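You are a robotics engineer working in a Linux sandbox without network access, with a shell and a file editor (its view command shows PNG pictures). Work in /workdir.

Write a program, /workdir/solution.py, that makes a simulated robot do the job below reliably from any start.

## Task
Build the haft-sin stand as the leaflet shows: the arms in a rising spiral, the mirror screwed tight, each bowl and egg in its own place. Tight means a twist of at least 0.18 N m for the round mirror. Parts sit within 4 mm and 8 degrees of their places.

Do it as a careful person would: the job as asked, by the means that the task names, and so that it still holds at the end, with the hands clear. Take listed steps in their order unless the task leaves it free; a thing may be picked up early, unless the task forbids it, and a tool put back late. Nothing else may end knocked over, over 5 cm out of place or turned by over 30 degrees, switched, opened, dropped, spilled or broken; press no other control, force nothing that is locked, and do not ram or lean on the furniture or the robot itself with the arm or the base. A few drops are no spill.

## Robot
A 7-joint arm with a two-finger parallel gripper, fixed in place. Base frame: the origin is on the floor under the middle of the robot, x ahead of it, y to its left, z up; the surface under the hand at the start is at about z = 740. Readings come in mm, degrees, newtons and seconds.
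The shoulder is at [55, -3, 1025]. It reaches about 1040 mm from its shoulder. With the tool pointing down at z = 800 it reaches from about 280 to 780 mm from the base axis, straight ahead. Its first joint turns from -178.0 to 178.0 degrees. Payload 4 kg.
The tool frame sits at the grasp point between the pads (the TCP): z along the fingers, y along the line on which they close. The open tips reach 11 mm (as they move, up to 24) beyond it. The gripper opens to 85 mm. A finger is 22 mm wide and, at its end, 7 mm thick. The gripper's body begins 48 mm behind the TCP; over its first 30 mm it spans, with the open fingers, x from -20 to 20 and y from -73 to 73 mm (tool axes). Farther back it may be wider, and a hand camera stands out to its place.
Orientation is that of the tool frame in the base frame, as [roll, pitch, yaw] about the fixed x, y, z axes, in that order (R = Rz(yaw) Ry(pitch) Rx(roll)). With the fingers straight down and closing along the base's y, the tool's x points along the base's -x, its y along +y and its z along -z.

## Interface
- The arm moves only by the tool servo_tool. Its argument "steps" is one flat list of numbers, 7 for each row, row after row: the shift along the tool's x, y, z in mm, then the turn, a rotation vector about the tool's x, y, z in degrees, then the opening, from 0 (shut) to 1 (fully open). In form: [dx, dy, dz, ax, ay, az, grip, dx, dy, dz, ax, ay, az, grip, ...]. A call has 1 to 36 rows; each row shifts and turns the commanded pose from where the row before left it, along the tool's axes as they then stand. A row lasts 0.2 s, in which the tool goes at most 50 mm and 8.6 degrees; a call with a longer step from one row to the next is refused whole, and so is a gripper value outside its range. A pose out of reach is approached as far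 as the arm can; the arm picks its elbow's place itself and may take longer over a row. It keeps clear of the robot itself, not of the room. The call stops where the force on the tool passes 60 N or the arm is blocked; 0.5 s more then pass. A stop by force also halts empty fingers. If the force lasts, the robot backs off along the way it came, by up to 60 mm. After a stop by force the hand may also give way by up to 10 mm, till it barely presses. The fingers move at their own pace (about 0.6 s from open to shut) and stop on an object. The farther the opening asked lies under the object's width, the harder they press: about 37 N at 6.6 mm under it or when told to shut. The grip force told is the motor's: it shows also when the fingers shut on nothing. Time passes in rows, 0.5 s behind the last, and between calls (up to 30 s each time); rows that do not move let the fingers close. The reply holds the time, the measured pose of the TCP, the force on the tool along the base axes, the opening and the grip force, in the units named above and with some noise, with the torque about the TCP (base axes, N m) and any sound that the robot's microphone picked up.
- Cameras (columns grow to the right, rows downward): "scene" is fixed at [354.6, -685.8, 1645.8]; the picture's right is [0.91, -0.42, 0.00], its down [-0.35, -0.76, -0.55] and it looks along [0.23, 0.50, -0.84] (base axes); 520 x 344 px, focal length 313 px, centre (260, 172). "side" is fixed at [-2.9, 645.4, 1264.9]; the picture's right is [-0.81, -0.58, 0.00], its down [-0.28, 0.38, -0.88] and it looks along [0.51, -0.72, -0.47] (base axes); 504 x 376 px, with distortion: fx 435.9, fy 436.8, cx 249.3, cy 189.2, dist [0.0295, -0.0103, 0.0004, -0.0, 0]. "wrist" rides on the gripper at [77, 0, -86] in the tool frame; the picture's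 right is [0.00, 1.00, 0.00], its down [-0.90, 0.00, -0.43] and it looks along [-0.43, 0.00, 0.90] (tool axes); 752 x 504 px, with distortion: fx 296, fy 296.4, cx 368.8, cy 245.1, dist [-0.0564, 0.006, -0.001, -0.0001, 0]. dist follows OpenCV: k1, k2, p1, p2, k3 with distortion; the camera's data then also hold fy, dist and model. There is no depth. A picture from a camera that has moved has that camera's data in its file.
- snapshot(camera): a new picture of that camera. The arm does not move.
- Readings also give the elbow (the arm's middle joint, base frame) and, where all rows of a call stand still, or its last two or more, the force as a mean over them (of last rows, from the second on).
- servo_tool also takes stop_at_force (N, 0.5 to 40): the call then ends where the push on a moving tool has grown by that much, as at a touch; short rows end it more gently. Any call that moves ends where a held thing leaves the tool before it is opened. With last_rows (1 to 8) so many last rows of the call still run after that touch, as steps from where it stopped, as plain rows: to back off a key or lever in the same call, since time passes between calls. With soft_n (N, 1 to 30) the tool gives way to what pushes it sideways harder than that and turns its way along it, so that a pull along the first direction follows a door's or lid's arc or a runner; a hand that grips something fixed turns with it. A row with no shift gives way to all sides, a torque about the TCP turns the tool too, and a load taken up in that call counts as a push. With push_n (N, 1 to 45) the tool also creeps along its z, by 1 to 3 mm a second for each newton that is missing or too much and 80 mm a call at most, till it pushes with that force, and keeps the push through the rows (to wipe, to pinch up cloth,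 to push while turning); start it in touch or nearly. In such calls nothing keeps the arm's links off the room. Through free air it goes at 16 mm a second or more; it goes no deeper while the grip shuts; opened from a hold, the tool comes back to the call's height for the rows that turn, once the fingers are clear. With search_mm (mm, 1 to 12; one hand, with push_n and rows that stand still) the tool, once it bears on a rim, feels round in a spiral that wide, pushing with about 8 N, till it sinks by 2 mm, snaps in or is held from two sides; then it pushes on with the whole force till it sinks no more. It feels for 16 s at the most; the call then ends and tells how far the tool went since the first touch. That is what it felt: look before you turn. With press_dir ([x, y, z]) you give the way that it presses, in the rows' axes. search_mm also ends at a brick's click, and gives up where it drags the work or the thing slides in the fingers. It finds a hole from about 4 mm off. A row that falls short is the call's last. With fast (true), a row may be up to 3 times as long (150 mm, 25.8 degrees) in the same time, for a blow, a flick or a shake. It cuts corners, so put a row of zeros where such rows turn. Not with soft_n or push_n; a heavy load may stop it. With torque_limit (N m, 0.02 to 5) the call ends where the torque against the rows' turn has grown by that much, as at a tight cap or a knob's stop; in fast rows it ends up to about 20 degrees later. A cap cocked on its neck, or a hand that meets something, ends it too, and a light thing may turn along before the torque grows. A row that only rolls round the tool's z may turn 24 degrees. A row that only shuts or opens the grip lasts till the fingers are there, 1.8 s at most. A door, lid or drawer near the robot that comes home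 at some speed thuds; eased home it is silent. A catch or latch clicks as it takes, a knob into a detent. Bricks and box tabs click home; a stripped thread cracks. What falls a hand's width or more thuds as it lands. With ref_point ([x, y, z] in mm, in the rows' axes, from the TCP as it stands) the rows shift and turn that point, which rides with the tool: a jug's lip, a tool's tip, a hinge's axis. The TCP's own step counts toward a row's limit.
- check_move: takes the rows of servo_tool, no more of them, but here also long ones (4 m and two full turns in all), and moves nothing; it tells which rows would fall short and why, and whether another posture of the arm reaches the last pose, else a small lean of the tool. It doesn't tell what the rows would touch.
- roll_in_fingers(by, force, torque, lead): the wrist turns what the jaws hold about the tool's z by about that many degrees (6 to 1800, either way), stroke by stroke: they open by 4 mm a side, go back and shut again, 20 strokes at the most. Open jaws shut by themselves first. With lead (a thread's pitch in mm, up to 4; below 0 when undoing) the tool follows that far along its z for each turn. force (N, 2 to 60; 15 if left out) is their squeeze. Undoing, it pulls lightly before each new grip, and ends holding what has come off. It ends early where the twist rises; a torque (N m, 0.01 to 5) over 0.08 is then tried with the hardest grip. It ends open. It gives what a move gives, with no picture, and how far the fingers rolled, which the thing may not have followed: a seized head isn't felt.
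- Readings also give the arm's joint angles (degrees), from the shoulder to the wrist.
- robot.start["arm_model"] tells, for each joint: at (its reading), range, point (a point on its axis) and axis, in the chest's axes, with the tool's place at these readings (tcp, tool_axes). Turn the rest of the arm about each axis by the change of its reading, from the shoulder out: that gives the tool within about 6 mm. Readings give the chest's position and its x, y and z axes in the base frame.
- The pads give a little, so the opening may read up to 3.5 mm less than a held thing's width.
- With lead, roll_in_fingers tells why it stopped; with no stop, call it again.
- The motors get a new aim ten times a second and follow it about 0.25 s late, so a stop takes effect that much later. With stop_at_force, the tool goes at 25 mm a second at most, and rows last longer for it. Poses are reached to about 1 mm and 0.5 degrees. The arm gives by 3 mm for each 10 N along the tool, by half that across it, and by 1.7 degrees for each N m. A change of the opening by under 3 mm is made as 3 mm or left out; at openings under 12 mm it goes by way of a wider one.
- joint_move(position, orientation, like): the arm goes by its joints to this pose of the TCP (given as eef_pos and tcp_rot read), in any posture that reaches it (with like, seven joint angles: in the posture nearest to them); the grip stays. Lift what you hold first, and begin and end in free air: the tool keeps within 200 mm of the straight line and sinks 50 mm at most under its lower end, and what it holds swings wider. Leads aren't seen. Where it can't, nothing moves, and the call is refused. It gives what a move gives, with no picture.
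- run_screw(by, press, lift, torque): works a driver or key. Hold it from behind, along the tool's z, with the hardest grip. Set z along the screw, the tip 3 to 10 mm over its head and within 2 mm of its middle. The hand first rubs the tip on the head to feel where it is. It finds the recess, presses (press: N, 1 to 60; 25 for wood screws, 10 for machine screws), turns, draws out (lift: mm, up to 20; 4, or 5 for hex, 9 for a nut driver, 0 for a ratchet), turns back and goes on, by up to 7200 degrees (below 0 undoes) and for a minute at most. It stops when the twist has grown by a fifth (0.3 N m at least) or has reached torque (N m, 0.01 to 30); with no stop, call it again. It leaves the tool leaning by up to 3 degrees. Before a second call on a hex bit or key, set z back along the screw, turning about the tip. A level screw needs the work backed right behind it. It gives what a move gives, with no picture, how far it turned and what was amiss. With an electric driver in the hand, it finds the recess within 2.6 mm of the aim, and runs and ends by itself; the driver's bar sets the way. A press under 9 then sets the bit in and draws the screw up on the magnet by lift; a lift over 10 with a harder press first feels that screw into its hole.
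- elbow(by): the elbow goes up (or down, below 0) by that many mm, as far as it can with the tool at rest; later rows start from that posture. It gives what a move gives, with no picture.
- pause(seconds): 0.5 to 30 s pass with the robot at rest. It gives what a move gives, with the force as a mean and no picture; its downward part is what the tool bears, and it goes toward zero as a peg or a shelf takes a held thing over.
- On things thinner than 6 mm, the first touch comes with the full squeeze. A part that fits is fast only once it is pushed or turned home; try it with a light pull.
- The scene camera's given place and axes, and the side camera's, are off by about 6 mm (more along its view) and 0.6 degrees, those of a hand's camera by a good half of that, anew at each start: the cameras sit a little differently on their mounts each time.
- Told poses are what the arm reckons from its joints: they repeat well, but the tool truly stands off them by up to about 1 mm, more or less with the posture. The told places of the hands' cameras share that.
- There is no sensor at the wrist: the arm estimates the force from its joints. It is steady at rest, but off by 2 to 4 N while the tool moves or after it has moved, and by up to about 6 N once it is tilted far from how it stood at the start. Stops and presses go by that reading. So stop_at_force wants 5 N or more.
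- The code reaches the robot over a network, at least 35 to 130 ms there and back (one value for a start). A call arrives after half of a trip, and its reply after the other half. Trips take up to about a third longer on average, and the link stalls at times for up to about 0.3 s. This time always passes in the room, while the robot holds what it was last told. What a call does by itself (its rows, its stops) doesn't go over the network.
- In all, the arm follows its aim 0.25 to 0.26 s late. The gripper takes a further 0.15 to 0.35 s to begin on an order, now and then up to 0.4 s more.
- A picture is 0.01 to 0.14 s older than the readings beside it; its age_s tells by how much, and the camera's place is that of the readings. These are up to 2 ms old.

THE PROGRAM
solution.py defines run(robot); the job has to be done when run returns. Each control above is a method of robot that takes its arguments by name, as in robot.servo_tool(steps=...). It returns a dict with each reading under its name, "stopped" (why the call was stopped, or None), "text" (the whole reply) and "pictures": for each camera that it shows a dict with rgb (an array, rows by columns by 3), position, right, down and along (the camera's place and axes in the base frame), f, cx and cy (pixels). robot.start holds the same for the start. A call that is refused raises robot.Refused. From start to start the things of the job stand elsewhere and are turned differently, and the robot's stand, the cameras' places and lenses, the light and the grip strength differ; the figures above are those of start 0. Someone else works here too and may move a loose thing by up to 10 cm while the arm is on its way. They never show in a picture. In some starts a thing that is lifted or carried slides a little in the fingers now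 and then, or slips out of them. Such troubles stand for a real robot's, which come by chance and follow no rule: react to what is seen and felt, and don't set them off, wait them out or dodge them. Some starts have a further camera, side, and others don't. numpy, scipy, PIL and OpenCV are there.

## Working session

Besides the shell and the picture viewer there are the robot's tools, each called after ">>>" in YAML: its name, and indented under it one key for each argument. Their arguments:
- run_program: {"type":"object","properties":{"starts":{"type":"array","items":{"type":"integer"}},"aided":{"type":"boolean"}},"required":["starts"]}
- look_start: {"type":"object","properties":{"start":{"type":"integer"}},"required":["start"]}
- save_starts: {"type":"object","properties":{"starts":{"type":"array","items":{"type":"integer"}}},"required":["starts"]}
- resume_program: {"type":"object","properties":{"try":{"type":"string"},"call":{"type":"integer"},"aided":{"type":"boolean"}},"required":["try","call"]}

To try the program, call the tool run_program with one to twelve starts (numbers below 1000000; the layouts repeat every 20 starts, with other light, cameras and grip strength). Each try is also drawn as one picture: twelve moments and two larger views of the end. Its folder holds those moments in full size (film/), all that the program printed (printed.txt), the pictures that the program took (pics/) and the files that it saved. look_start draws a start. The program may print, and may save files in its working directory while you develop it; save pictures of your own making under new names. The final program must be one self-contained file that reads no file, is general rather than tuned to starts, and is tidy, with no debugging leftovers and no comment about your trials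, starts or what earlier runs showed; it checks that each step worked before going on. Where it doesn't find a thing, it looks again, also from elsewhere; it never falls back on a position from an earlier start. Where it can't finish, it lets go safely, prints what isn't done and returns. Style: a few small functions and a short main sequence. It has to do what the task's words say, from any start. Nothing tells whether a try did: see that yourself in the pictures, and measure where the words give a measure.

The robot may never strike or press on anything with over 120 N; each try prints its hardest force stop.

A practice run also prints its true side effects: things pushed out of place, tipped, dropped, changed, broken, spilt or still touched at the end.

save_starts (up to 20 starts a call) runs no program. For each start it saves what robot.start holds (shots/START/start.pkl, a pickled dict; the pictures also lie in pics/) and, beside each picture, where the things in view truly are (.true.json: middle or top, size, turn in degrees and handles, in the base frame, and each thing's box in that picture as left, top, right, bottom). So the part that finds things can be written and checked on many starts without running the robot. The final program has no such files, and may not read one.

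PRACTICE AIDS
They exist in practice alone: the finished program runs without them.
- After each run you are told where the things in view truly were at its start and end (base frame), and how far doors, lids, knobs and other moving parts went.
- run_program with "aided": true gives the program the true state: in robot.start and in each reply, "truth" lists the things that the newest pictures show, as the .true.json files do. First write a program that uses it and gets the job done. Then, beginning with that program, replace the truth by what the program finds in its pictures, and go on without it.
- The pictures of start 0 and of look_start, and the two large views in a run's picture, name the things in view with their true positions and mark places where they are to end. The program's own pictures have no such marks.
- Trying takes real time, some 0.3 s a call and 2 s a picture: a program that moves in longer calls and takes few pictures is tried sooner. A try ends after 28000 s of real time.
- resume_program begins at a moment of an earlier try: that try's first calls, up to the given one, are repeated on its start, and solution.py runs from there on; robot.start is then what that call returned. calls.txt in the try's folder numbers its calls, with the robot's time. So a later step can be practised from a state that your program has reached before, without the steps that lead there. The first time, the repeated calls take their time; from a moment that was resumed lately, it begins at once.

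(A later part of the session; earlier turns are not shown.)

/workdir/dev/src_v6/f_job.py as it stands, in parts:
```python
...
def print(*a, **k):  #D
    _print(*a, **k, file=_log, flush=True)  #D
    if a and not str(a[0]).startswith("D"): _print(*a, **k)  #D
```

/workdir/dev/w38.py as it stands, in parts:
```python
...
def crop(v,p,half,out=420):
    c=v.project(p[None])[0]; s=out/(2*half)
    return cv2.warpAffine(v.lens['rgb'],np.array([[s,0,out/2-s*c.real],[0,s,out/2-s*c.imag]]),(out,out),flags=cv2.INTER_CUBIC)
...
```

View /workdir/runs/052_start106/film.png

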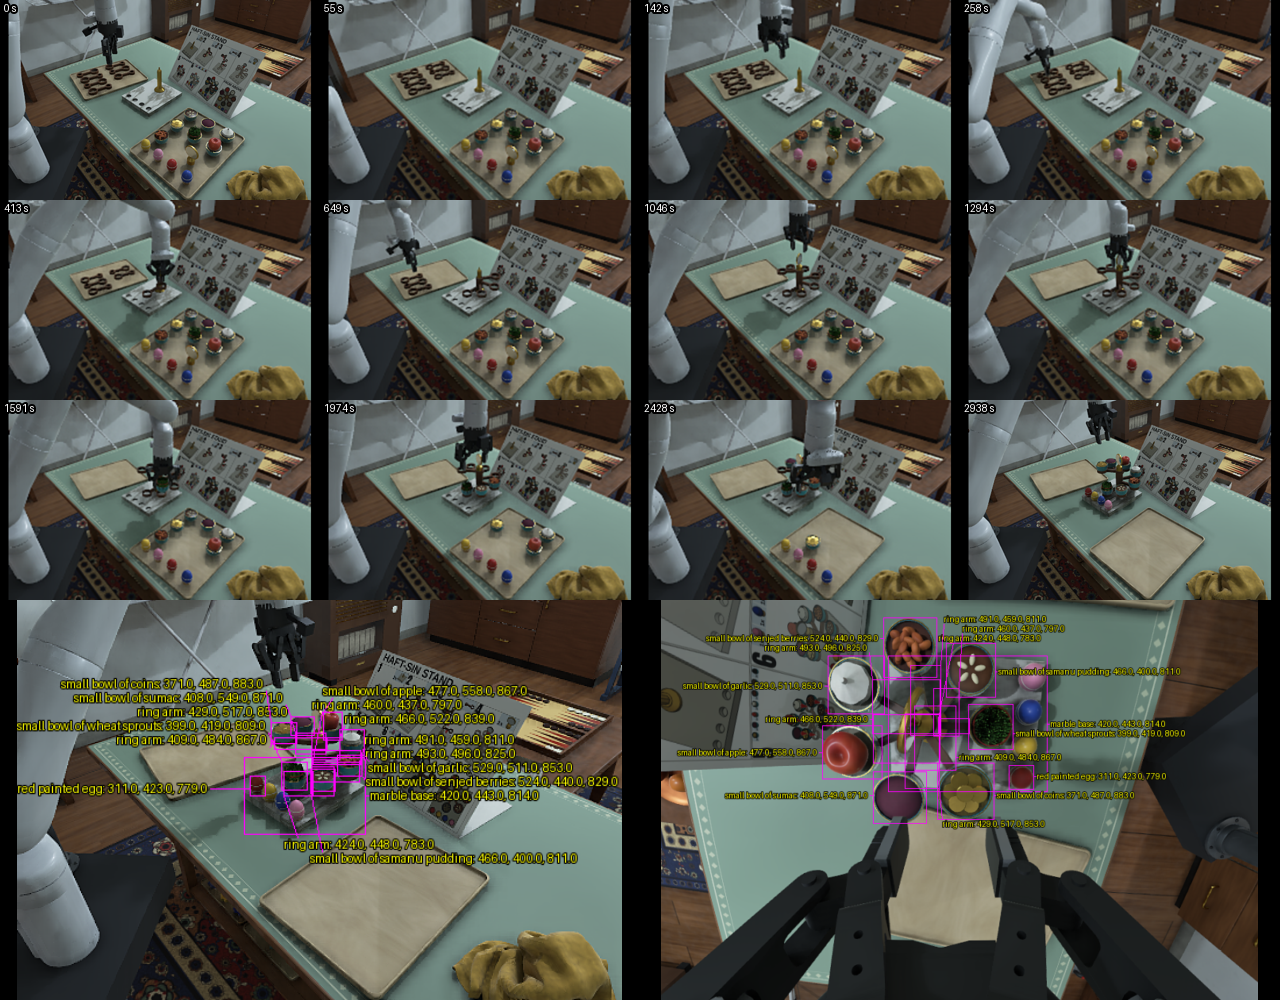

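>>> run_program:
  starts: [110,111,112,113,114,115,116,117,118,119]
  aided: false

```text
start 110: the program ran to its end; ended at 2450 s after 1340 calls; force stops 0; side effects: none; picture: runs/055_start110/film.png
truly, at the start (base frame, mm): marble base middle [527.0, -12.0, 814.0], turned -101.0 degrees; ring arm middle [388.0, 327.0, 753.0], turned -178.0 degrees; ring arm middle [388.0, 264.0, 753.0], turned 2.0 degrees; ring arm middle [392.0, 201.0, 753.0], turned -178.0 degrees; ring arm middle [383.0, 390.0, 753.0], turned 2.0 degrees; ring arm middle [549.0, 397.0, 753.0], turned -178.0 degrees; ring arm middle [549.0, 333.0, 753.0], turned 2.0 degrees; ring arm middle [554.0, 270.0, 753.0], turned -178.0 degrees; small bowl of garlic middle [584.0, -451.0, 776.0], turned -90.0 degrees; small bowl of wheat sprouts middle [496.0, -365.0, 774.0], turned -90.0 degrees; small bowl of samanu pudding middle [583.0, -278.0, 762.0], turned -90.0 degrees; small bowl of senjed berries middle [407.0, -279.0, 766.0], turned -90.0 degrees; small bowl of apple middle [496.0, -452.0, 776.0], turned -90.0 degrees; small bowl of sumac middle [584.0, -365.0, 766.0], turned -90.0 degrees; small bowl of coins middle [495.0, -279.0, 764.0], turned -90.0 degrees; red painted egg middle [336.0, -398.0, 773.0], turned -90.0 degrees
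truly, at the end (base frame, mm): marble base middle [527.0, -12.0, 814.0], turned -101.0 degrees; ring arm middle [543.0, -49.0, 797.0], turned -140.0 degrees; ring arm middle [611.0, -48.0, 825.0], turned -37.0 degrees; ring arm middle [558.0, 18.0, 867.0], turned 115.0 degrees; ring arm middle [534.0, -13.0, 783.0], turned 169.0 degrees; ring arm middle [596.0, 18.0, 853.0], turned 64.0 degrees; ring arm middle [619.0, -11.0, 839.0], turned 13.0 degrees; ring arm middle [578.0, -65.0, 811.0], turned -89.0 degrees; small bowl of garlic middle [642.0, -72.0, 853.0], turned 170.0 degrees; small bowl of wheat sprouts middle [495.0, -6.0, 809.0], turned -1.0 degrees; small bowl of samanu pudding middle [515.0, -74.0, 811.0], turned -81.0 degrees; small bowl of senjed berries middle [579.0, -103.0, 829.0], turned -131.0 degrees; small bowl of apple middle [657.0, -3.0, 867.0], turned -152.0 degrees; small bowl of sumac middle [613.0, 52.0, 871.0], turned -110.0 degrees; small bowl of coins middle [542.0, 52.0, 883.0], turned -131.0 degrees; red painted egg middle [455.0, 73.0, 779.0], turned -120.0 degrees
The stand is built.

start 111: the program ran to its end; ended at 3209 s after 1671 calls; force stops 0; side effects: none; picture: runs/055_start111/film.png
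truly, at the start (base frame, mm): marble base middle [630.0, 98.0, 814.0], turned -71.0 degrees; ring arm middle [478.0, 467.0, 753.0], turned -172.0 degrees; ring arm middle [484.0, 404.0, 753.0], turned 8.0 degrees; ring arm middle [495.0, 342.0, 753.0], turned -172.0 degrees; ring arm middle [466.0, 529.0, 753.0], turned 8.0 degrees; ring arm middle [631.0, 553.0, 753.0], turned -172.0 degrees; ring arm middle [637.0, 490.0, 753.0], turned 8.0 degrees; ring arm middle [649.0, 428.0, 753.0], turned -172.0 degrees; small bowl of garlic middle [688.0, -288.0, 776.0], turned -88.0 degrees; small bowl of wheat sprouts middle [597.0, -204.0, 774.0], turned -88.0 degrees; small bowl of samanu pudding middle [683.0, -115.0, 762.0], turned -88.0 degrees; small bowl of senjed berries middle [507.0, -120.0, 766.0], turned -88.0 degrees; small bowl of apple middle [600.0, -290.0, 776.0], turned -88.0 degrees; small bowl of sumac middle [685.0, -202.0, 766.0], turned -88.0 degrees; small bowl of coins middle [595.0, -118.0, 764.0], turned -88.0 degrees; red painted egg middle [438.0, -240.0, 773.0], turned -88.0 degrees
truly, at the end (base frame, mm): marble base middle [629.0, 98.0, 814.0], turned -72.0 degrees; ring arm middle [642.0, 139.0, 867.0], turned 144.0 degrees; ring arm middle [675.0, 157.0, 853.0], turned 93.0 degrees; ring arm middle [661.0, 73.0, 797.0], turned -111.0 degrees; ring arm middle [710.0, 142.0, 839.0], turned 41.0 degrees; ring arm middle [635.0, 100.0, 783.0], turned -162.0 degrees; ring arm middle [720.0, 106.0, 825.0], turned -9.0 degrees; ring arm middle [699.0, 76.0, 811.0], turned -60.0 degrees; small bowl of garlic middle [758.0, 100.0, 853.0], turned -71.0 degrees; small bowl of wheat sprouts middle [599.0, 89.0, 809.0], turned -48.0 degrees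; small bowl of samanu pudding middle [647.0, 37.0, 811.0], turned -1.0 degrees; small bowl of senjed berries middle [719.0, 43.0, 829.0], turned 49.0 degrees; small bowl of apple middle [739.0, 167.0, 867.0], turned -136.0 degrees; small bowl of sumac middle [674.0, 195.0, 871.0], turned -111.0 degrees; small bowl of coins middle [612.0, 161.0, 883.0], turned -131.0 degrees; red painted egg middle [525.0, 138.0, 779.0], turned -172.0 degrees
Trouble: an arm has slipped
Trouble: a move was stopped (stopped in row 4: the held thing left the tool; the commanded pose is now the measured one)
The stand is built.

start 112: the program ran to its end; ended at 2972 s after 1548 calls; force stops 0; side effects: none; picture: runs/055_start112/film.png
truly, at the start (base frame, mm): marble base middle [569.0, -64.0, 814.0], turned -95.0 degrees; ring arm middle [387.0, 320.0, 753.0], turned -179.0 degrees; ring arm middle [386.0, 257.0, 753.0], turned 1.0 degrees; ring arm middle [390.0, 194.0, 753.0], turned -179.0 degrees; ring arm middle [383.0, 384.0, 753.0], turned 1.0 degrees; ring arm middle [549.0, 388.0, 753.0], turned -179.0 degrees; ring arm middle [548.0, 324.0, 753.0], turned 1.0 degrees; ring arm middle [552.0, 261.0, 753.0], turned -179.0 degrees; small bowl of garlic middle [584.0, -426.0, 776.0], turned -89.0 degrees; small bowl of wheat sprouts middle [495.0, -340.0, 774.0], turned -89.0 degrees; small bowl of samanu pudding middle [582.0, -253.0, 762.0], turned -89.0 degrees; small bowl of senjed berries middle [406.0, -255.0, 766.0], turned -89.0 degrees; small bowl of apple middle [496.0, -427.0, 776.0], turned -89.0 degrees; small bowl of sumac middle [583.0, -339.0, 766.0], turned -89.0 degrees; small bowl of coins middle [494.0, -254.0, 764.0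], turned -89.0 degrees; red painted egg middle [335.0, -374.0, 773.0], turned -89.0 degrees
truly, at the end (base frame, mm): marble base middle [569.0, -64.0, 814.0], turned -96.0 degrees; ring arm middle [596.0, -32.0, 867.0], turned 121.0 degrees; ring arm middle [575.0, -65.0, 783.0], turned 175.0 degrees; ring arm middle [588.0, -100.0, 797.0], turned -134.0 degrees; ring arm middle [660.0, -55.0, 839.0], turned 18.0 degrees; ring arm middle [634.0, -28.0, 853.0], turned 69.0 degrees; ring arm middle [656.0, -93.0, 825.0], turned -33.0 degrees; ring arm middle [624.0, -112.0, 811.0], turned -83.0 degrees; small bowl of garlic middle [687.0, -114.0, 853.0], turned 174.0 degrees; small bowl of wheat sprouts middle [538.0, -61.0, 809.0], turned 5.0 degrees; small bowl of samanu pudding middle [561.0, -127.0, 811.0], turned -21.0 degrees; small bowl of senjed berries middle [628.0, -150.0, 829.0], turned -135.0 degrees; small bowl of apple middle [697.0, -43.0, 867.0], turned -154.0 degrees; small bowl of sumac middle [647.0, 8.0, 871.0], turned -145.0 degrees; small bowl of coins middle [577.0, 1.0, 883.0], turned -135.0 degrees; red painted egg middle [489.0, 13.0, 779.0], turned 169.0 degrees
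Trouble: a move was stopped (stopped in row 6: the held thing left the tool; the commanded pose is now the measured one)
Trouble: a move was stopped (stopped in row 4: the held thing left the tool; the commanded pose is now the measured one)
The stand is built.

start 113: the program ran to its end; ended at 3229 s after 1740 calls; force stops 0; side effects: none; picture: runs/055_start113/film.png
truly, at the start (base frame, mm): marble base middle [550.0, 86.0, 814.0], turned -75.0 degrees; ring arm middle [402.0, 421.0, 753.0], turned 177.0 degrees; ring arm middle [396.0, 358.0, 753.0], turned -3.0 degrees; ring arm middle [396.0, 295.0, 753.0], turned 177.0 degrees; ring arm middle [403.0, 485.0, 753.0], turned -3.0 degrees; ring arm middle [569.0, 476.0, 753.0], turned 177.0 degrees; ring arm middle [563.0, 413.0, 753.0], turned -3.0 degrees; ring arm middle [563.0, 350.0, 753.0], turned 177.0 degrees; small bowl of garlic middle [588.0, -317.0, 776.0], turned -85.0 degrees; small bowl of wheat sprouts middle [493.0, -239.0, 774.0], turned -85.0 degrees; small bowl of samanu pudding middle [572.0, -145.0, 762.0], turned -85.0 degrees; small bowl of senjed berries middle [397.0, -161.0, 766.0], turned -85.0 degrees; small bowl of apple middle [500.0, -325.0, 776.0], turned -85.0 degrees; small bowl of sumac middle [580.0, -231.0, 766.0], turned -85.0 degrees; small bowl of coins middle [485.0, -153.0, 764.0], turned -85.0 degrees; red painted egg middle [336.0, -285.0, 773.0], turned -85.0 degrees
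truly, at the end (base frame, mm): marble base middle [551.0, 87.0, 814.0], turned -76.0 degrees; ring arm middle [619.0, 60.0, 811.0], turned -64.0 degrees; ring arm middle [557.0, 89.0, 783.0], turned -166.0 degrees; ring arm middle [581.0, 60.0, 797.0], turned -115.0 degrees; ring arm middle [642.0, 89.0, 825.0], turned -13.0 degrees; ring arm middle [600.0, 143.0, 853.0], turned 88.0 degrees; ring arm middle [634.0, 126.0, 839.0], turned 38.0 degrees; ring arm middle [566.0, 127.0, 867.0], turned 140.0 degrees; small bowl of garlic middle [679.0, 82.0, 853.0], turned 35.0 degrees; small bowl of wheat sprouts middle [520.0, 79.0, 809.0], turned 129.0 degrees; small bowl of samanu pudding middle [565.0, 25.0, 811.0], turned 59.0 degrees; small bowl of senjed berries middle [635.0, 26.0, 829.0], turned 69.0 degrees; small bowl of apple middle [665.0, 150.0, 867.0], turned -150.0 degrees; small bowl of sumac middle [602.0, 181.0, 871.0], turned -113.0 degrees; small bowl of coins middle [537.0, 152.0, 883.0], turned -131.0 degrees; red painted egg middle [450.0, 134.0, 779.0], turned -175.0 degrees
Trouble: a move was stopped (stopped in row 5: the held thing left the tool; the commanded pose is now the measured one)
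Trouble: senjed is not where it was
Trouble: a move was stopped (the held thing left the tool; the commanded pose is now the measured one)
The stand is built.

start 114: the program ran to its end; ended at 2922 s after 1559 calls; force stops 0; side effects: none; picture: runs/055_start114/film.png
truly, at the start (base frame, mm): marble base middle [457.0, 439.0, 814.0], turned -57.0 degrees; ring arm middle [106.0, 576.0, 753.0], turned -141.0 degrees; ring arm middle [144.0, 526.0, 753.0], turned 39.0 degrees; ring arm middle [186.0, 478.0, 753.0], turned -141.0 degrees; ring arm middle [64.0, 623.0, 753.0], turned 39.0 degrees; ring arm middle [193.0, 729.0, 753.0], turned -141.0 degrees; ring arm middle [231.0, 678.0, 753.0], turned 39.0 degrees; ring arm middle [273.0, 631.0, 753.0], turned -141.0 degrees; small bowl of garlic middle [792.0, 161.0, 776.0], turned -42.0 degrees; small bowl of wheat sprouts middle [669.0, 153.0, 774.0], turned -42.0 degrees; small bowl of samanu pudding middle [664.0, 276.0, 762.0], turned -42.0 degrees; small bowl of senjed berries middle [546.0, 145.0, 766.0], turned -42.0 degrees; small bowl of apple middle [734.0, 95.0, 776.0], turned -42.0 degrees; small bowl of sumac middle [728.0, 219.0, 766.0], turned -42.0 degrees; small bowl of coins middle [605.0, 211.0, 764.0], turned -42.0 degrees; red painted egg middle [586.0, 13.0, 773.0], turned -42.0 degrees
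truly, at the end (base frame, mm): marble base middle [457.0, 439.0, 814.0], turned -57.0 degrees; ring arm middle [494.0, 422.0, 797.0], turned -96.0 degrees; ring arm middle [486.0, 507.0, 853.0], turned 107.0 degrees; ring arm middle [523.0, 502.0, 839.0], turned 56.0 degrees; ring arm middle [543.0, 470.0, 825.0], turned 6.0 degrees; ring arm middle [462.0, 442.0, 783.0], turned -147.0 degrees; ring arm middle [530.0, 435.0, 811.0], turned -45.0 degrees; ring arm middle [458.0, 481.0, 867.0], turned 159.0 degrees; small bowl of garlic middle [580.0, 473.0, 853.0], turned 21.0 degrees; small bowl of wheat sprouts middle [430.0, 422.0, 809.0], turned 81.0 degrees; small bowl of samanu pudding middle [490.0, 384.0, 811.0], turned -30.0 degrees; small bowl of senjed berries middle [556.0, 407.0, 829.0], turned -29.0 degrees; small bowl of apple middle [545.0, 534.0, 867.0], turned -99.0 degrees; small bowl of sumac middle [474.0, 544.0, 871.0], turned -64.0 degrees; small bowl of coins middle [423.0, 495.0, 883.0], turned -29.0 degrees; red painted egg middle [346.0, 450.0, 779.0], turned -60.0 degrees
Trouble: sprouts is not where it was
Trouble: sprouts is not to be seen
The stand is built.

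start 115: the program ran to its end; ended at 2693 s after 1428 calls; force stops 0; side effects: none; picture: runs/055_start115/film.png
truly, at the start (base frame, mm): marble base middle [421.0, 427.0, 814.0], turned -49.0 degrees; ring arm middle [82.0, 552.0, 753.0], turned -128.0 degrees; ring arm middle [130.0, 510.0, 753.0], turned 52.0 degrees; ring arm middle [181.0, 473.0, 753.0], turned -128.0 degrees; ring arm middle [31.0, 589.0, 753.0], turned 52.0 degrees; ring arm middle [134.0, 719.0, 753.0], turned -128.0 degrees; ring arm middle [182.0, 678.0, 753.0], turned 52.0 degrees; ring arm middle [233.0, 641.0, 753.0], turned -128.0 degrees; small bowl of garlic middle [721.0, 148.0, 776.0], turned -50.0 degrees; small bowl of wheat sprouts middle [598.0, 157.0, 774.0], turned -50.0 degrees; small bowl of samanu pudding middle [609.0, 280.0, 762.0], turned -50.0 degrees; small bowl of senjed berries middle [475.0, 166.0, 766.0], turned -50.0 degrees; small bowl of apple middle [654.0, 91.0, 776.0], turned -50.0 degrees; small bowl of sumac middle [665.0, 214.0, 766.0], turned -50.0 degrees; small bowl of coins middle [542.0, 223.0, 764.0], turned -50.0 degrees; red painted egg middle [497.0, 29.0, 773.0], turned -50.0 degrees
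truly, at the end (base frame, mm): marble base middle [421.0, 427.0, 814.0], turned -49.0 degrees; ring arm middle [441.0, 499.0, 853.0], turned 115.0 degrees; ring arm middle [502.0, 469.0, 825.0], turned 14.0 degrees; ring arm middle [417.0, 470.0, 867.0], turned 166.0 degrees; ring arm middle [426.0, 431.0, 783.0], turned -139.0 degrees; ring arm middle [494.0, 433.0, 811.0], turned -37.0 degrees; ring arm middle [478.0, 499.0, 839.0], turned 64.0 degrees; ring arm middle [461.0, 416.0, 797.0], turned -88.0 degrees; small bowl of garlic middle [539.0, 479.0, 853.0], turned -49.0 degrees; small bowl of wheat sprouts middle [398.0, 406.0, 809.0], turned -29.0 degrees; small bowl of samanu pudding middle [462.0, 378.0, 811.0], turned -29.0 degrees; small bowl of senjed berries middle [524.0, 411.0, 829.0], turned -89.0 degrees; small bowl of apple middle [495.0, 534.0, 867.0], turned -109.0 degrees; small bowl of sumac middle [426.0, 534.0, 871.0], turned -58.0 degrees; small bowl of coins middle [380.0, 480.0, 883.0], turned -38.0 degrees; red painted egg middle [310.0, 423.0, 779.0], turned -139.0 degrees
Trouble: apple is not where it was
The stand is built.

start 116: the program ran to its end; ended at 2880 s after 1508 calls; force stops 0; side effects: none; picture: runs/055_start116/film.png
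truly, at the start (base frame, mm): marble base middle [442.0, 496.0, 814.0], turned -35.0 degrees; ring arm middle [92.0, 596.0, 753.0], turned -123.0 degrees; ring arm middle [144.0, 559.0, 753.0], turned 57.0 degrees; ring arm middle [199.0, 527.0, 753.0], turned -123.0 degrees; ring arm middle [38.0, 628.0, 753.0], turned 57.0 degrees; ring arm middle [128.0, 768.0, 753.0], turned -123.0 degrees; ring arm middle [179.0, 732.0, 753.0], turned 57.0 degrees; ring arm middle [234.0, 699.0, 753.0], turned -123.0 degrees; small bowl of garlic middle [748.0, 190.0, 776.0], turned -45.0 degrees; small bowl of wheat sprouts middle [624.0, 189.0, 774.0], turned -45.0 degrees; small bowl of samanu pudding middle [626.0, 312.0, 762.0], turned -45.0 degrees; small bowl of senjed berries middle [501.0, 188.0, 766.0], turned -45.0 degrees; small bowl of apple middle [685.0, 128.0, 776.0], turned -45.0 degrees; small bowl of sumac middle [687.0, 251.0, 766.0], turned -45.0 degrees; small bowl of coins middle [564.0, 250.0, 764.0], turned -45.0 degrees; red painted egg middle [533.0, 54.0, 773.0], turned -45.0 degrees
truly, at the end (base frame, mm): marble base middle [440.0, 500.0, 814.0], turned -39.0 degrees; ring arm middle [481.0, 497.0, 797.0], turned -77.0 degrees; ring arm middle [445.0, 575.0, 853.0], turned 126.0 degrees; ring arm middle [511.0, 520.0, 811.0], turned -26.0 degrees; ring arm middle [511.0, 557.0, 825.0], turned 24.0 degrees; ring arm middle [444.0, 505.0, 783.0], turned -128.0 degrees; ring arm middle [482.0, 582.0, 839.0], turned 75.0 degrees; ring arm middle [428.0, 541.0, 867.0], turned 177.0 degrees; small bowl of garlic middle [546.0, 573.0, 853.0], turned -44.0 degrees; small bowl of wheat sprouts middle [421.0, 476.0, 809.0], turned 166.0 degrees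; small bowl of samanu pudding middle [490.0, 460.0, 811.0], turned -34.0 degrees; small bowl of senjed berries middle [544.0, 504.0, 829.0], turned -83.0 degrees; small bowl of apple middle [493.0, 618.0, 867.0], turned -42.0 degrees; small bowl of sumac middle [423.0, 605.0, 871.0], turned -64.0 degrees; small bowl of coins middle [389.0, 544.0, 883.0], turned -84.0 degrees; red painted egg middle [332.0, 476.0, 779.0], turned -134.0 degrees
Trouble: apple is not where it was
The stand is built.

start 117: the program ran to its end; ended at 2618 s after 1311 calls; force stops 0; side effects: none; picture: runs/055_start117/film.png
truly, at the start (base frame, mm): marble base middle [484.0, 389.0, 814.0], turned -38.0 degrees; ring arm middle [63.0, 558.0, 753.0], turned -145.0 degrees; ring arm middle [97.0, 505.0, 753.0], turned 35.0 degrees; ring arm middle [136.0, 455.0, 753.0], turned -145.0 degrees; ring arm middle [24.0, 608.0, 753.0], turned 35.0 degrees; ring arm middle [160.0, 705.0, 753.0], turned -145.0 degrees; ring arm middle [194.0, 652.0, 753.0], turned 35.0 degrees; ring arm middle [233.0, 602.0, 753.0], turned -145.0 degrees; small bowl of garlic middle [750.0, 136.0, 776.0], turned -42.0 degrees; small bowl of wheat sprouts middle [627.0, 128.0, 774.0], turned -42.0 degrees; small bowl of samanu pudding middle [621.0, 251.0, 762.0], turned -42.0 degrees; small bowl of senjed berries middle [504.0, 120.0, 766.0], turned -42.0 degrees; small bowl of apple middle [691.0, 70.0, 776.0], turned -42.0 degrees; small bowl of sumac middle [685.0, 193.0, 766.0], turned -42.0 degrees; small bowl of coins middle [562.0, 185.0, 764.0], turned -42.0 degrees; red painted egg middle [544.0, -13.0, 773.0], turned -42.0 degrees
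truly, at the end (base frame, mm): marble base middle [483.0, 391.0, 814.0], turned -39.0 degrees; ring arm middle [554.0, 411.0, 811.0], turned -27.0 degrees; ring arm middle [526.0, 473.0, 839.0], turned 75.0 degrees; ring arm middle [524.0, 388.0, 797.0], turned -78.0 degrees; ring arm middle [555.0, 448.0, 825.0], turned 24.0 degrees; ring arm middle [489.0, 465.0, 853.0], turned 126.0 degrees; ring arm middle [487.0, 397.0, 783.0], turned -129.0 degrees; ring arm middle [471.0, 432.0, 867.0], turned 177.0 degrees; small bowl of garlic middle [590.0, 464.0, 853.0], turned -31.0 degrees; small bowl of wheat sprouts middle [464.0, 367.0, 809.0], turned 169.0 degrees; small bowl of samanu pudding middle [532.0, 351.0, 811.0], turned -31.0 degrees; small bowl of senjed berries middle [588.0, 394.0, 829.0], turned 100.0 degrees; small bowl of apple middle [536.0, 510.0, 867.0], turned -100.0 degrees; small bowl of sumac middle [467.0, 496.0, 871.0], turned -99.0 degrees; small bowl of coins middle [433.0, 434.0, 883.0], turned -80.0 degrees; red painted egg middle [375.0, 368.0, 779.0], turned -131.0 degrees
The stand is built.

start 118: the program ran to its end; ended at 2500 s after 1349 calls; force stops 0; side effects: none; picture: runs/055_start118/film.png
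truly, at the start (base frame, mm): marble base middle [546.0, 70.0, 814.0], turned -97.0 degrees; ring arm middle [408.0, 423.0, 753.0], turned 171.0 degrees; ring arm middle [396.0, 360.0, 753.0], turned -9.0 degrees; ring arm middle [389.0, 297.0, 753.0], turned 171.0 degrees; ring arm middle [415.0, 485.0, 753.0], turned -9.0 degrees; ring arm middle [580.0, 460.0, 753.0], turned 171.0 degrees; ring arm middle [568.0, 398.0, 753.0], turned -9.0 degrees; ring arm middle [561.0, 335.0, 753.0], turned 171.0 degrees; small bowl of garlic middle [571.0, -333.0, 776.0], turned -94.0 degrees; small bowl of wheat sprouts middle [490.0, -240.0, 774.0], turned -94.0 degrees; small bowl of samanu pudding middle [584.0, -160.0, 762.0], turned -94.0 degrees; small bowl of senjed berries middle [409.0, -147.0, 766.0], turned -94.0 degrees; small bowl of apple middle [483.0, -326.0, 776.0], turned -94.0 degrees; small bowl of sumac middle [578.0, -246.0, 766.0], turned -94.0 degrees; small bowl of coins middle [497.0, -153.0, 764.0], turned -94.0 degrees; red painted egg middle [328.0, -259.0, 773.0], turned -94.0 degrees
truly, at the end (base frame, mm): marble base middle [546.0, 70.0, 814.0], turned -98.0 degrees; ring arm middle [564.0, 32.0, 797.0], turned -136.0 degrees; ring arm middle [632.0, 39.0, 825.0], turned -34.0 degrees; ring arm middle [611.0, 103.0, 853.0], turned 68.0 degrees; ring arm middle [552.0, 68.0, 783.0], turned 173.0 degrees; ring arm middle [573.0, 101.0, 867.0], turned 120.0 degrees; ring arm middle [600.0, 20.0, 811.0], turned -84.0 degrees; ring arm middle [637.0, 76.0, 839.0], turned 17.0 degrees; small bowl of garlic middle [663.0, 17.0, 853.0], turned -92.0 degrees; small bowl of wheat sprouts middle [514.0, 74.0, 809.0], turned -72.0 degrees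; small bowl of samanu pudding middle [537.0, 6.0, 811.0], turned -73.0 degrees; small bowl of senjed berries middle [604.0, -18.0, 829.0], turned -82.0 degrees; small bowl of apple middle [674.0, 87.0, 867.0], turned -151.0 degrees; small bowl of sumac middle [625.0, 139.0, 871.0], turned -62.0 degrees; small bowl of coins middle [554.0, 134.0, 883.0], turned -82.0 degrees; red painted egg middle [469.0, 150.0, 779.0], turned 167.0 degrees
Trouble: the mirror is not where it was
The stand is built.

start 119: the program ran to its end; ended at 2684 s after 1428 calls; force stops 0; side effects: none; picture: runs/055_start119/film.png
truly, at the start (base frame, mm): marble base middle [542.0, 17.0, 814.0], turned -83.0 degrees; ring arm middle [390.0, 341.0, 753.0], turned 175.0 degrees; ring arm middle [382.0, 278.0, 753.0], turned -5.0 degrees; ring arm middle [379.0, 215.0, 753.0], turned 175.0 degrees; ring arm middle [393.0, 404.0, 753.0], turned -5.0 degrees; ring arm middle [559.0, 389.0, 753.0], turned 175.0 degrees; ring arm middle [551.0, 326.0, 753.0], turned -5.0 degrees; ring arm middle [548.0, 263.0, 753.0], turned 175.0 degrees; small bowl of garlic middle [564.0, -408.0, 776.0], turned -92.0 degrees; small bowl of wheat sprouts middle [479.0, -319.0, 774.0], turned -92.0 degrees; small bowl of samanu pudding middle [569.0, -235.0, 762.0], turned -92.0 degrees; small bowl of senjed berries middle [394.0, -229.0, 766.0], turned -92.0 degrees; small bowl of apple middle [476.0, -405.0, 776.0], turned -92.0 degrees; small bowl of sumac middle [567.0, -322.0, 766.0], turned -92.0 degrees; small bowl of coins middle [482.0, -232.0, 764.0], turned -92.0 degrees; red painted egg middle [318.0, -345.0, 773.0], turned -92.0 degrees
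truly, at the end (base frame, mm): marble base middle [542.0, 17.0, 814.0], turned -83.0 degrees; ring arm middle [569.0, -14.0, 797.0], turned -122.0 degrees; ring arm middle [633.0, 8.0, 825.0], turned -19.0 degrees; ring arm middle [597.0, 66.0, 853.0], turned 83.0 degrees; ring arm middle [549.0, 18.0, 783.0], turned -173.0 degrees; ring arm middle [607.0, -18.0, 811.0], turned -70.0 degrees; ring arm middle [629.0, 46.0, 839.0], turned 32.0 degrees; ring arm middle [561.0, 54.0, 867.0], turned 134.0 degrees; small bowl of garlic middle [670.0, -4.0, 853.0], turned -76.0 degrees; small bowl of wheat sprouts middle [511.0, 14.0, 809.0], turned -55.0 degrees; small bowl of samanu pudding middle [549.0, -46.0, 811.0], turned -16.0 degrees; small bowl of senjed berries middle [620.0, -54.0, 829.0], turned -66.0 degrees; small bowl of apple middle [661.0, 66.0, 867.0], turned -156.0 degrees; small bowl of sumac middle [603.0, 104.0, 871.0], turned 74.0 degrees; small bowl of coins middle [534.0, 81.0, 883.0], turned -135.0 degrees; red painted egg middle [448.0, 76.0, 779.0], turned -176.0 degrees
Trouble: the mirror has slipped
The stand is built.
```

```bash
cd /workdir; cmp solution.py dev/final_v4.py && cmp solution.py runs/055_start119/solution.py && echo "solution.py is the version that ran"; cd dev; export OMP_NUM_THREADS=1; R=$(for i in 110 111 112 113 114 115 116 117 118 119; do echo 055_start$i; done); python w39.py $R 2>&1 | tail -55
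```

```text
solution.py is the version that ran
055_start110
   yellow 0.82 1.0  0.82 1.0  tilt 0.81 6.0  |  0.87 0.5  0.87 0.5  tilt 0.85 2.6
   blue   0.77 1.2  0.77 1.2  tilt 0.81 7.0  |  0.79 0.3  0.79 0.3  tilt 0.79 4.0
   red    0.81 1.2  0.81 1.2  tilt 0.79 2.6  |  0.84 2.3  0.84 2.7  tilt 0.85 2.3
   pink   0.82 0.4  0.82 0.4  tilt 0.79 5.1  |  0.80 1.0  0.80 1.0  tilt 0.79 2.5
055_start111
   yellow 0.85 1.1  0.85 1.1  tilt 0.84 8.9  |  0.88 1.0  0.88 1.0  tilt 0.85 2.7
   blue   0.84 0.6  0.84 0.5  tilt 0.84 6.6  |  0.82 0.7  0.82 0.7  tilt 0.85 4.3
   red    0.88 1.2  0.88 1.3  tilt 0.88 1.2  |  0.84 1.9  0.83 1.9  tilt 0.83 1.8
   pink   0.83 1.0  0.83 1.0  tilt 0.81 3.9  |  0.80 1.0  0.80 1.0  tilt 0.78 2.3
055_start112
   yellow 0.82 0.6  0.82 0.6  tilt 0.83 4.5  |  0.86 0.5  0.86 0.5  tilt 0.84 2.2
   blue   0.77 0.2  0.78 0.5  tilt 0.79 6.8  |  0.79 0.6  0.79 0.6  tilt 0.81 2.8
   red    0.80 1.1  0.80 1.1  tilt 0.80 1.5  |  0.84 0.8  0.84 0.8  tilt 0.84 1.6
   pink   0.82 0.4  0.82 0.4  tilt 0.79 4.2  |  0.82 0.8  0.82 0.8  tilt 0.79 2.2
055_start113
   yellow 0.85 0.8  0.85 0.8  tilt 0.85 8.3  |  0.86 0.8  0.86 0.8  tilt 0.83 2.5
   blue   0.79 0.2  0.79 0.2  tilt 0.81 7.4  |  0.83 0.9  0.83 0.9  tilt 0.84 1.5
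   red    0.82 0.3  0.82 0.3  tilt 0.80 4.3  |  0.78 0.2  0.78 0.2  tilt 0.80 1.3
   pink   0.80 0.3  0.80 0.4  tilt 0.77 4.4  |  0.78 0.4  0.78 0.4  tilt 0.75 2.6
055_start114
   yellow 0.77 0.7  0.77 0.7  tilt 0.75 6.0  |  0.79 0.4  0.79 0.4  tilt 0.78 3.5
   blue   0.72 1.2  0.72 1.2  tilt 0.74 11.0  |  0.78 0.9  0.78 0.9  tilt 0.79 0.7
   red    0.76 1.5  0.76 1.7  tilt 0.72 5.0  |  0.78 0.6  0.78 0.6  tilt 0.79 0.6
   pink   0.80 0.2  0.80 0.2  tilt 0.77 5.7  |  0.75 0.2  0.75 0.2  tilt 0.73 3.3
055_start115
   yellow 0.84 0.8  0.84 0.8  tilt 0.85 5.7  |  0.83 0.4  0.83 0.4  tilt 0.81 2.5
   blue   0.79 1.1  0.80 1.1  tilt 0.80 7.9  |  0.83 0.4  0.83 0.4  tilt 0.85 1.9
   red    0.80 1.4  0.81 1.4  tilt 0.78 4.7  |  0.84 0.9  0.84 1.3  tilt 0.84 1.0
   pink   0.80 0.6  0.80 0.6  tilt 0.76 5.0  |  0.77 0.5  0.77 0.5  tilt 0.79 2.3
055_start116
   yellow 0.17 2.4  0.35 9.4  tilt 0.14 15.2  |  0.00 0.0  0.00 8.5  tilt 0.00 17.0
   blue   0.11 1.2  0.07 10.0  tilt 0.19 7.2  |  0.00 0.0  0.00 8.5  tilt 0.00 17.0
   red    0.15 5.7  0.15 5.4  tilt 0.22 18.6  |  0.00 0.0  0.00 8.5  tilt 0.00 17.0
   pink   0.14 3.0  0.30 10.8  tilt 0.24 23.1  |  0.00 0.0  0.00 8.5  tilt 0.00 17.0
055_start117
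   yellow 0.86 0.8  0.86 0.8  tilt 0.86 7.1  |  0.86 0.6  0.86 0.7  tilt 0.84 2.4
   blue   0.79 0.6  0.80 0.6  tilt 0.79 7.2  |  0.85 1.1  0.85 1.1  tilt 0.84 1.7
   red    0.80 0.9  0.80 1.2  tilt 0.77 4.7  |  0.82 0.8  0.82 0.8  tilt 0.82 3.0
   pink   0.82 0.5  0.82 0.5  tilt 0.79 4.6  |  0.79 0.6  0.80 0.7  tilt 0.76 2.3
055_start118
   yellow 0.83 0.9  0.83 0.9  tilt 0.82 5.3  |  0.84 0.8  0.84 0.8  tilt 0.83 2.2
   blue   0.79 1.1  0.78 1.0  tilt 0.80 7.3  |  0.83 0.4  0.83 0.4  tilt 0.84 1.7
   red    0.79 0.8  0.79 0.9  tilt 0.77 3.2  |  0.83 0.6  0.83 0.6  tilt 0.82 2.0
   pink   0.83 0.5  0.83 0.5  tilt 0.81 4.0  |  0.81 0.5  0.81 0.5  tilt 0.78 2.2
055_start119
   yellow 0.86 0.7  0.86 0.7  tilt 0.86 7.8  |  0.88 1.3  0.88 1.3  tilt 0.85 1.9
   blue   0.82 1.0  0.82 0.9  tilt 0.82 6.6  |  0.85 0.9  0.85 0.9  tilt 0.86 1.8
   red    0.84 1.0  0.84 1.0  tilt 0.81 3.9  |  0.85 0.3  0.85 0.3  tilt 0.84 1.0
   pink   0.82 0.5  0.82 0.5  tilt 0.79 4.1  |  0.81 0.5  0.81 0.5  tilt 0.77 2.2
```

```bash
cd /workdir/dev; export OMP_NUM_THREADS=1; (python ver.py 055_start110 055_start111 055_start112 055_start113 055_start114 > /tmp/a.txt 2>&1 &  python ver.py 055_start115 055_start116 055_start117 055_start118 055_start119 > /tmp/b.txt 2>&1; wait); cat /tmp/a.txt /tmp/b.txt | cut -c1-56
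python - <<'E'
import numpy as np
# true end state as told: base (x,y,yaw); arms by height (x,y,yaw); bowls from the lowest arm up (x,y); red egg (x,y)
D={
110:((527,-12,-101),[(534,-13,169),(543,-49,-140),(578,-65,-89),(611,-48,-37),(619,-11,13),(596,18,64),(558,18,115)],[(495,-6),(515,-74),(579,-103),(642,-72),(657,-3),(613,52),(542,52)],(455,73)),
111:((629,98,-72),[(635,100,-162),(661,73,-111),(699,76,-60),(720,106,-9),(710,142,41),(675,157,93),(642,139,144)],[(599,89),(647,37),(719,43),(758,100),(739,167),(674,195),(612,161)],(525,138)),
112:((569,-64,-96),[(575,-65,175),(588,-100,-134),(624,-112,-83),(656,-93,-33),(660,-55,18),(634,-28,69),(596,-32,121)],[(538,-61),(561,-127),(628,-150),(687,-114),(697,-43),(647,8),(577,1)],(489,13)),
113:((551,87,-76),[(557,89,-166),(581,60,-115),(619,60,-64),(642,89,-13),(634,126,38),(600,143,88),(566,127,140)],[(520,79),(565,25),(635,26),(679,82),(665,150),(602,181),(537,152)],(450,134)),
114:((457,439,-57),[(462,442,-147),(494,422,-96),(530,435,-45),(543,470,6),(523,502,56),(486,507,107),(458,481,159)],[(430,422),(490,384),(556,407),(580,473),(545,534),(474,544),(423,495)],(346,450)),
115:((421,427,-49),[(426,431,-139),(461,416,-88),(494,433,-37),(502,469,14),(478,499,64),(441,499,115),(417,470,166)],[(398,406),(462,378),(524,411),(539,479),(495,534),(426,534),(380,480)],(310,423)),
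116:((440,500,-39),[(444,505,-128),(481,497,-77),(511,520,-26),(511,557,24),(482,582,75),(445,575,126),(428,541,177)],[(421,476),(490,460),(544,504),(546,573),(493,618),(423,605),(389,544)],(332,476)),
117:((483,391,-39),[(487,397,-129),(524,388,-78),(554,411,-27),(555,448,24),(526,473,75),(489,465,126),(471,432,177)],[(464,367),(532,351),(588,394),(590,464),(536,510),(467,496),(433,434)],(375,368)),
118:((546,70,-98),[(552,68,173),(564,32,-136),(600,20,-84),(632,39,-34),(637,76,17),(611,103,68),(573,101,120)],[(514,74),(537,6),(604,-18),(663,17),(674,87),(625,139),(554,134)],(469,150)),
119:((542,17,-83),[(549,18,-173),(569,-14,-122),(607,-18,-70),(633,8,-19),(629,46,32),(597,66,83),(561,54,134)],[(511,14),(549,-46),(620,-54),(670,-4),(661,66),(603,104),(534,81)],(448,76))}
u=lambda d:np.array([np.cos(np.radians(d)),np.sin(np.radians(d))])
for s,((x,y,yaw),arms,bowls,egg) in D.items():
    h=yaw-90; post=np.array([x,y])-50*u(h); n=np.linalg.norm
    ang=[(a[2]-h-k*360/7+180)%360-180 for k,a in enumerate(arms)]
    am=[n(a[:2]-(post+44.25*u(h+k*360/7))) for k,a in enumerate(arms)]
    br=[n(b-(np.array(a[:2])+37.75*u(a[2]))) for a,b in zip(arms,bowls)]
    bi=[n(b-(post+82*u(h+k*360/7))) for k,b in enumerate(bowls)]
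    print(s,'arm deg %.1f arm mm %.1f | bowl-to-ring %.1f bowl-to-ideal %.1f | red egg %.1f'%(max(map(abs,ang)),max(am),max(br),max(bi),n(egg-(post+137*u(h)-69*u(h+90)))))
E
```

```text
055_start110 base 0.9 0.73 [-0.2  1.3 -0.2]
   the mirror 0.61 mid [0.1, -0.2, 1.0] tilt 0 | yellow 
055_start111 base 0.91 0.78 [ 1.   0.9 -1.2]
   the mirror 0.65 mid [-0.0, -0.3, 0.2] tilt 0 | yellow
055_start112 base 0.9 0.76 [-0.4  0.7 -0.7]
   the mirror 0.61 mid [0.0, -0.3, 1.0] tilt 0 | yellow 
055_start113 base 0.9 0.71 [-1.2  0.1 -1.1]
   the mirror 0.62 mid [0.4, -0.5, 0.5] tilt 0 | yellow 
055_start114 base 0.85 0.65 [ 0.   0.4 -0.2]
   the mirror 0.57 mid [-0.1, 0.0, 0.3] tilt 0 | yellow 
055_start115 base 0.89 0.73 [-0.3  0.4 -0.3]
   the mirror 0.60 mid [0.1, 0.3, 1.3] tilt 0 | yellow e
055_start116 base 0.9 0.45 [-586.6    0.4  -11.5]
   the mirror 0.00 mid [-0.0, 0.0, 0.0] tilt 0 | yellow 
055_start117 base 0.9 0.69 [-1.1 -0.5 -1.5]
   the mirror 0.62 mid [0.1, 0.1, 0.5] tilt 0 | yellow e
055_start118 base 0.89 0.76 [ 0.1  0.5 -0.1]
   the mirror 0.64 mid [0.1, -0.2, 0.9] tilt 0 | yellow 
055_start119 base 0.91 0.77 [-0.8  0.4 -0.5]
   the mirror 0.65 mid [-0.1, -0.4, 0.2] tilt 0 | yellow
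110 arm deg 2.6 arm mm 2.4 | bowl-to-ring 2.0 bowl-to-ideal 4.0 | red egg 0.7
111 arm deg 2.7 arm mm 2.7 | bowl-to-ring 1.2 bowl-to-ideal 4.8 | red egg 1.3
112 arm deg 2.1 arm mm 1.2 | bowl-to-ring 1.1 bowl-to-ideal 2.7 | red egg 1.0
113 arm deg 3.1 arm mm 1.9 | bowl-to-ring 1.5 bowl-to-ideal 4.1 | red egg 1.1
114 arm deg 3.1 arm mm 2.4 | bowl-to-ring 1.5 bowl-to-ideal 4.2 | red egg 0.7
115 arm deg 3.6 arm mm 3.1 | bowl-to-ring 1.2 bowl-to-ideal 6.2 | red egg 1.0
116 arm deg 2.6 arm mm 2.0 | bowl-to-ring 1.7 bowl-to-ideal 4.6 | red egg 0.4
117 arm deg 2.6 arm mm 2.0 | bowl-to-ring 1.0 bowl-to-ideal 3.6 | red egg 1.2
118 arm deg 1.1 arm mm 1.4 | bowl-to-ring 1.5 bowl-to-ideal 1.7 | red egg 0.6
119 arm deg 1.6 arm mm 1.4 | bowl-to-ring 1.5 bowl-to-ideal 3.1 | red egg 1.4
```

```bash
cd /workdir; python - <<'E'
from PIL import Image, ImageDraw
import glob,os
W=Image.new('RGB',(1600,640))
for k,s in enumerate(range(110,120)):
    fs=sorted(glob.glob(f'runs/055_start{s}/pics/*_wrist.png'),key=lambda f:int(os.path.basename(f).split('_')[0]))
    im=Image.open(fs[-2]).crop((209,0,529,320)); ImageDraw.Draw(im).text((4,4),str(s),fill='yellow'); W.paste(im,(320*(k%5),320*(k//5)))
W.save('dev/end055.png')
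E
```

```text
(no output)
```

View /workdir/dev/end055.png

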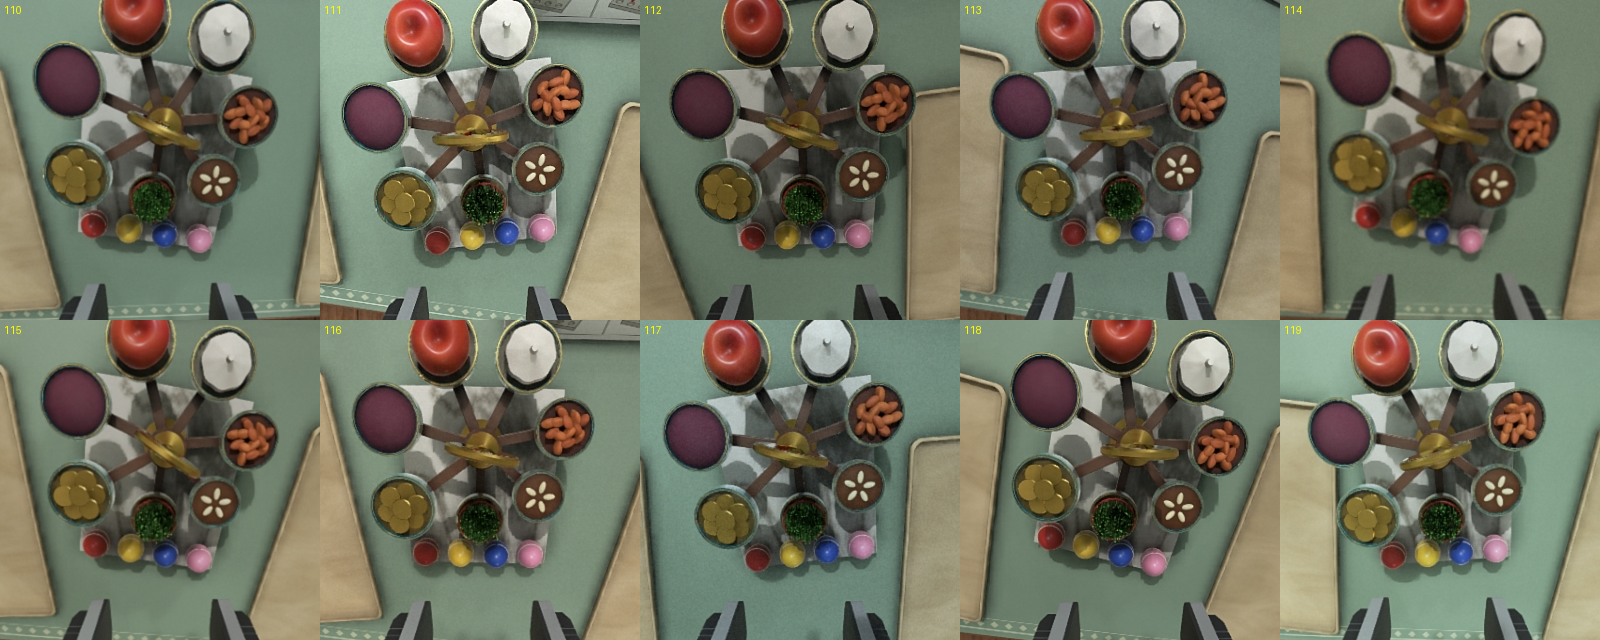

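```bash
cd /workdir/dev; cut -c1-200 plan20.py | head -40; grep -n "def view\|def files\|class Eye0" -A8 *.py | cut -c1-190 | head -50
```

```text
from lib import *
import pickle, warnings
class R:
    def __init__(s,i): s.start=pickle.load(open(f'/workdir/shots/{i}/start.pkl','rb'))
def scene_of(i):
    b=Builder(R(i)); sc=b.scene; T=truth(i)
    t=[t for t in T if 'base' in t['name']][0]
    sc.base.pose=upright(*(np.array(t['centre'][:2])+50*unit(t['yaw']+90)[:2]),740,t['yaw']-90)
    for a,t in zip(sc.arms,[t for t in T if 'arm' in t['name']]): a.pose=upright(*(np.array(t['centre'][:2])-44.2*unit(t['yaw'])[:2]),746,t['yaw'])
    bo=[t for t in T if 'bowl' in t['name']]
    for p in sc.bowls: p.pose=upright(*[t for t in bo if p.name in t['name']][0]['centre'][:2],746)
    F=upright(*np.mean([t['centre'][:2] for t in bo],0),746,bo[0]['yaw']+90)
    sc.mirror.pose=F@upright(-114,-68,0,90)
    for p,y in zip(sc.eggs,(-107.5,19,-44,83)): p.pose=F@upright(-186,y,0)
    return b
ARMS=0
if __name__=='__main__':
  for i in ([int(a) for a in sys.argv[1:]] or range(20)):
    b=scene_of(i); sc=b.scene; B=sc.base.pose; out=[]
    if any(a.pose is None for a in sc.arms): print(i,'arms missing'); continue
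    for level in range(7 if ARMS else 0):
        places=[upright(0,0,36+14*k,k*360/7) for k in range(level,7)]; arms=sc.arms[level:]
        table=costs(sc,arms,[B@p for p in places]).min(2)
        j=linear_sum_assignment(np.minimum(table,1000-np.arange(len(arms))).T)[1][0]; arm=arms[j]
        sc.arms.remove(arm); sc.arms.insert(level,arm); out.append(table[j,0]); sc.spots.append(arm.pose@frame([43,0,0])); arm.pose=B@places[0]; arm.placed=True
    for k,a in enumerate(sc.arms): a.pose=B@upright(0,0,36+14*k,k*360/7); a.placed=True
    goal=b.wound_back(B@upright(0,0,138,168)); out.append(costs(sc,[sc.mirror],[goal]).min()-6*grasps(MIRROR)[0].tool[2,3])
    tool=goal@grasps(MIRROR)[0].tool; h=b.hand; far=[norm(lifted(tool,z)[:3,3]+h.wrist*UP-h.shoulder)-h.upper-h.fore for z in (0,22,82)]
    sc.mirror.pose=goal; sc.mirror.placed=True
    for p in sc.bowls+sc.eggs:
        goal=B@sc.place_of(p); c=costs(sc,[p],[goal])[0,0]; out.append((c.min()-6*grasp(p.shape.pinches[0]).tool[2,3])*(1 if c.argmin()<9 else -1)); p.pose=goal; p.placed=True
    print(i,np.round(out).tolist(),np.round(far,1),flush=True)
final_v1.py:718:    def views_of(self, point, stations):
final_v1.py-719-        """Pictures of a point from stations: the hand's yaw, its lean and its distance."""
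final_v1.py-720-        views = []
final_v1.py-721-        for yaw, lean, distance in stations:
final_v1.py-722-            rotation = pointing(heading(point - self.hand.shoulder) + yaw, lean)
final_v1.py-723-            pose = self.hand.eased(frame(point - rotation @ [30, 0, distance], rotation))
final_v1.py-724-            self.hand.travel(lifted(pose, headroom(apply(pose, hand_points(85)), self.solids(None, pose), 50)))
final_v1.py-725-            views.append(self.eye.look())
final_v1.py-726-        return views
--
final_v2.py:731:    def views_of(self, point, stations):
final_v2.py-732-        """Pictures of a point from stations: the hand's yaw, its lean and its distance."""
final_v2.py-733-        views = []
final_v2.py-734-        for yaw, lean, distance in stations:
final_v2.py-735-            rotation = pointing(heading(point - self.hand.shoulder) + yaw, lean)
final_v2.py-736-            pose = self.hand.eased(frame(point - rotation @ [30, 0, distance], rotation))
final_v2.py-737-            self.hand.travel(lifted(pose, headroom(apply(pose, hand_points(85)), self.solids(None, pose), 50)))
final_v2.py-738-            views.append(self.eye.look())
final_v2.py-739-        return views
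--
final_v3.py:732:    def views_of(self, point, stations):
final_v3.py-733-        """Pictures of a point from stations: the hand's yaw, its lean and its distance."""
final_v3.py-734-        views = []
final_v3.py-735-        for yaw, lean, distance in stations:
final_v3.py-736-            rotation = pointing(heading(point - self.hand.shoulder) + yaw, lean)
final_v3.py-737-            pose = self.hand.eased(frame(point - rotation @ [30, 0, distance], rotation))
final_v3.py-738-            self.hand.travel(lifted(pose, headroom(apply(pose, hand_points(85)), self.solids(None, pose), 50)))
final_v3.py-739-            views.append(self.eye.look())
final_v3.py-740-        return views
--
final_v4.py:733:    def views_of(self, point, stations):
final_v4.py-734-        """Pictures of a point from stations: the hand's yaw, its lean and its distance."""
final_v4.py-735-        views = []
final_v4.py-736-        for yaw, lean, distance in stations:
final_v4.py-737-            rotation = pointing(heading(point - self.hand.shoulder) + yaw, lean)
final_v4.py-738-            pose = self.hand.eased(frame(point - rotation @ [30, 0, distance], rotation))
final_v4.py-739-            self.hand.travel(lifted(pose, headroom(apply(pose, hand_points(85)), self.solids(None, pose), 50)))
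final_v4.py-740-            views.append(self.eye.look())
final_v4.py-741-        return views
--
fit0.py:61:def views(run,ks): return [V(pic('/workdir/runs/%s/pics/%03d_wrist.png'%(run,k))) for k in ks]
--
lib.py:7:class Eye0: 
lib.py-8-    def __init__(s,e=None): s.mount=np.eye(4) if e is None else nudge(np.array(e))
lib.py-9-CAM=frame([77,0,-86],Rotation.from_matrix(np.array([[0,1,0],[-.9026,0,-.4305],[-.4305,0,.9026]]).T).as_matrix())
lib.py:10:def view(eye,f,width=85):
lib.py-11-    c=pic(f); told=frame(c['position'],Rotation.from_matrix(np.array([c['right'],c['down'],c['along']]).T).as_matrix())
lib.py-12-    return View(eye,c,told@inv(CAM),width)
lib.py:13:def files(run): return sorted(glob.glob(f'/workdir/runs/{run}/pics/*wrist.png'),key=lambda f:int(f.split('/')[-1].split('_')[0]))
lib.py-14-def draw(v,shape,pose,out=380,half=None):
```

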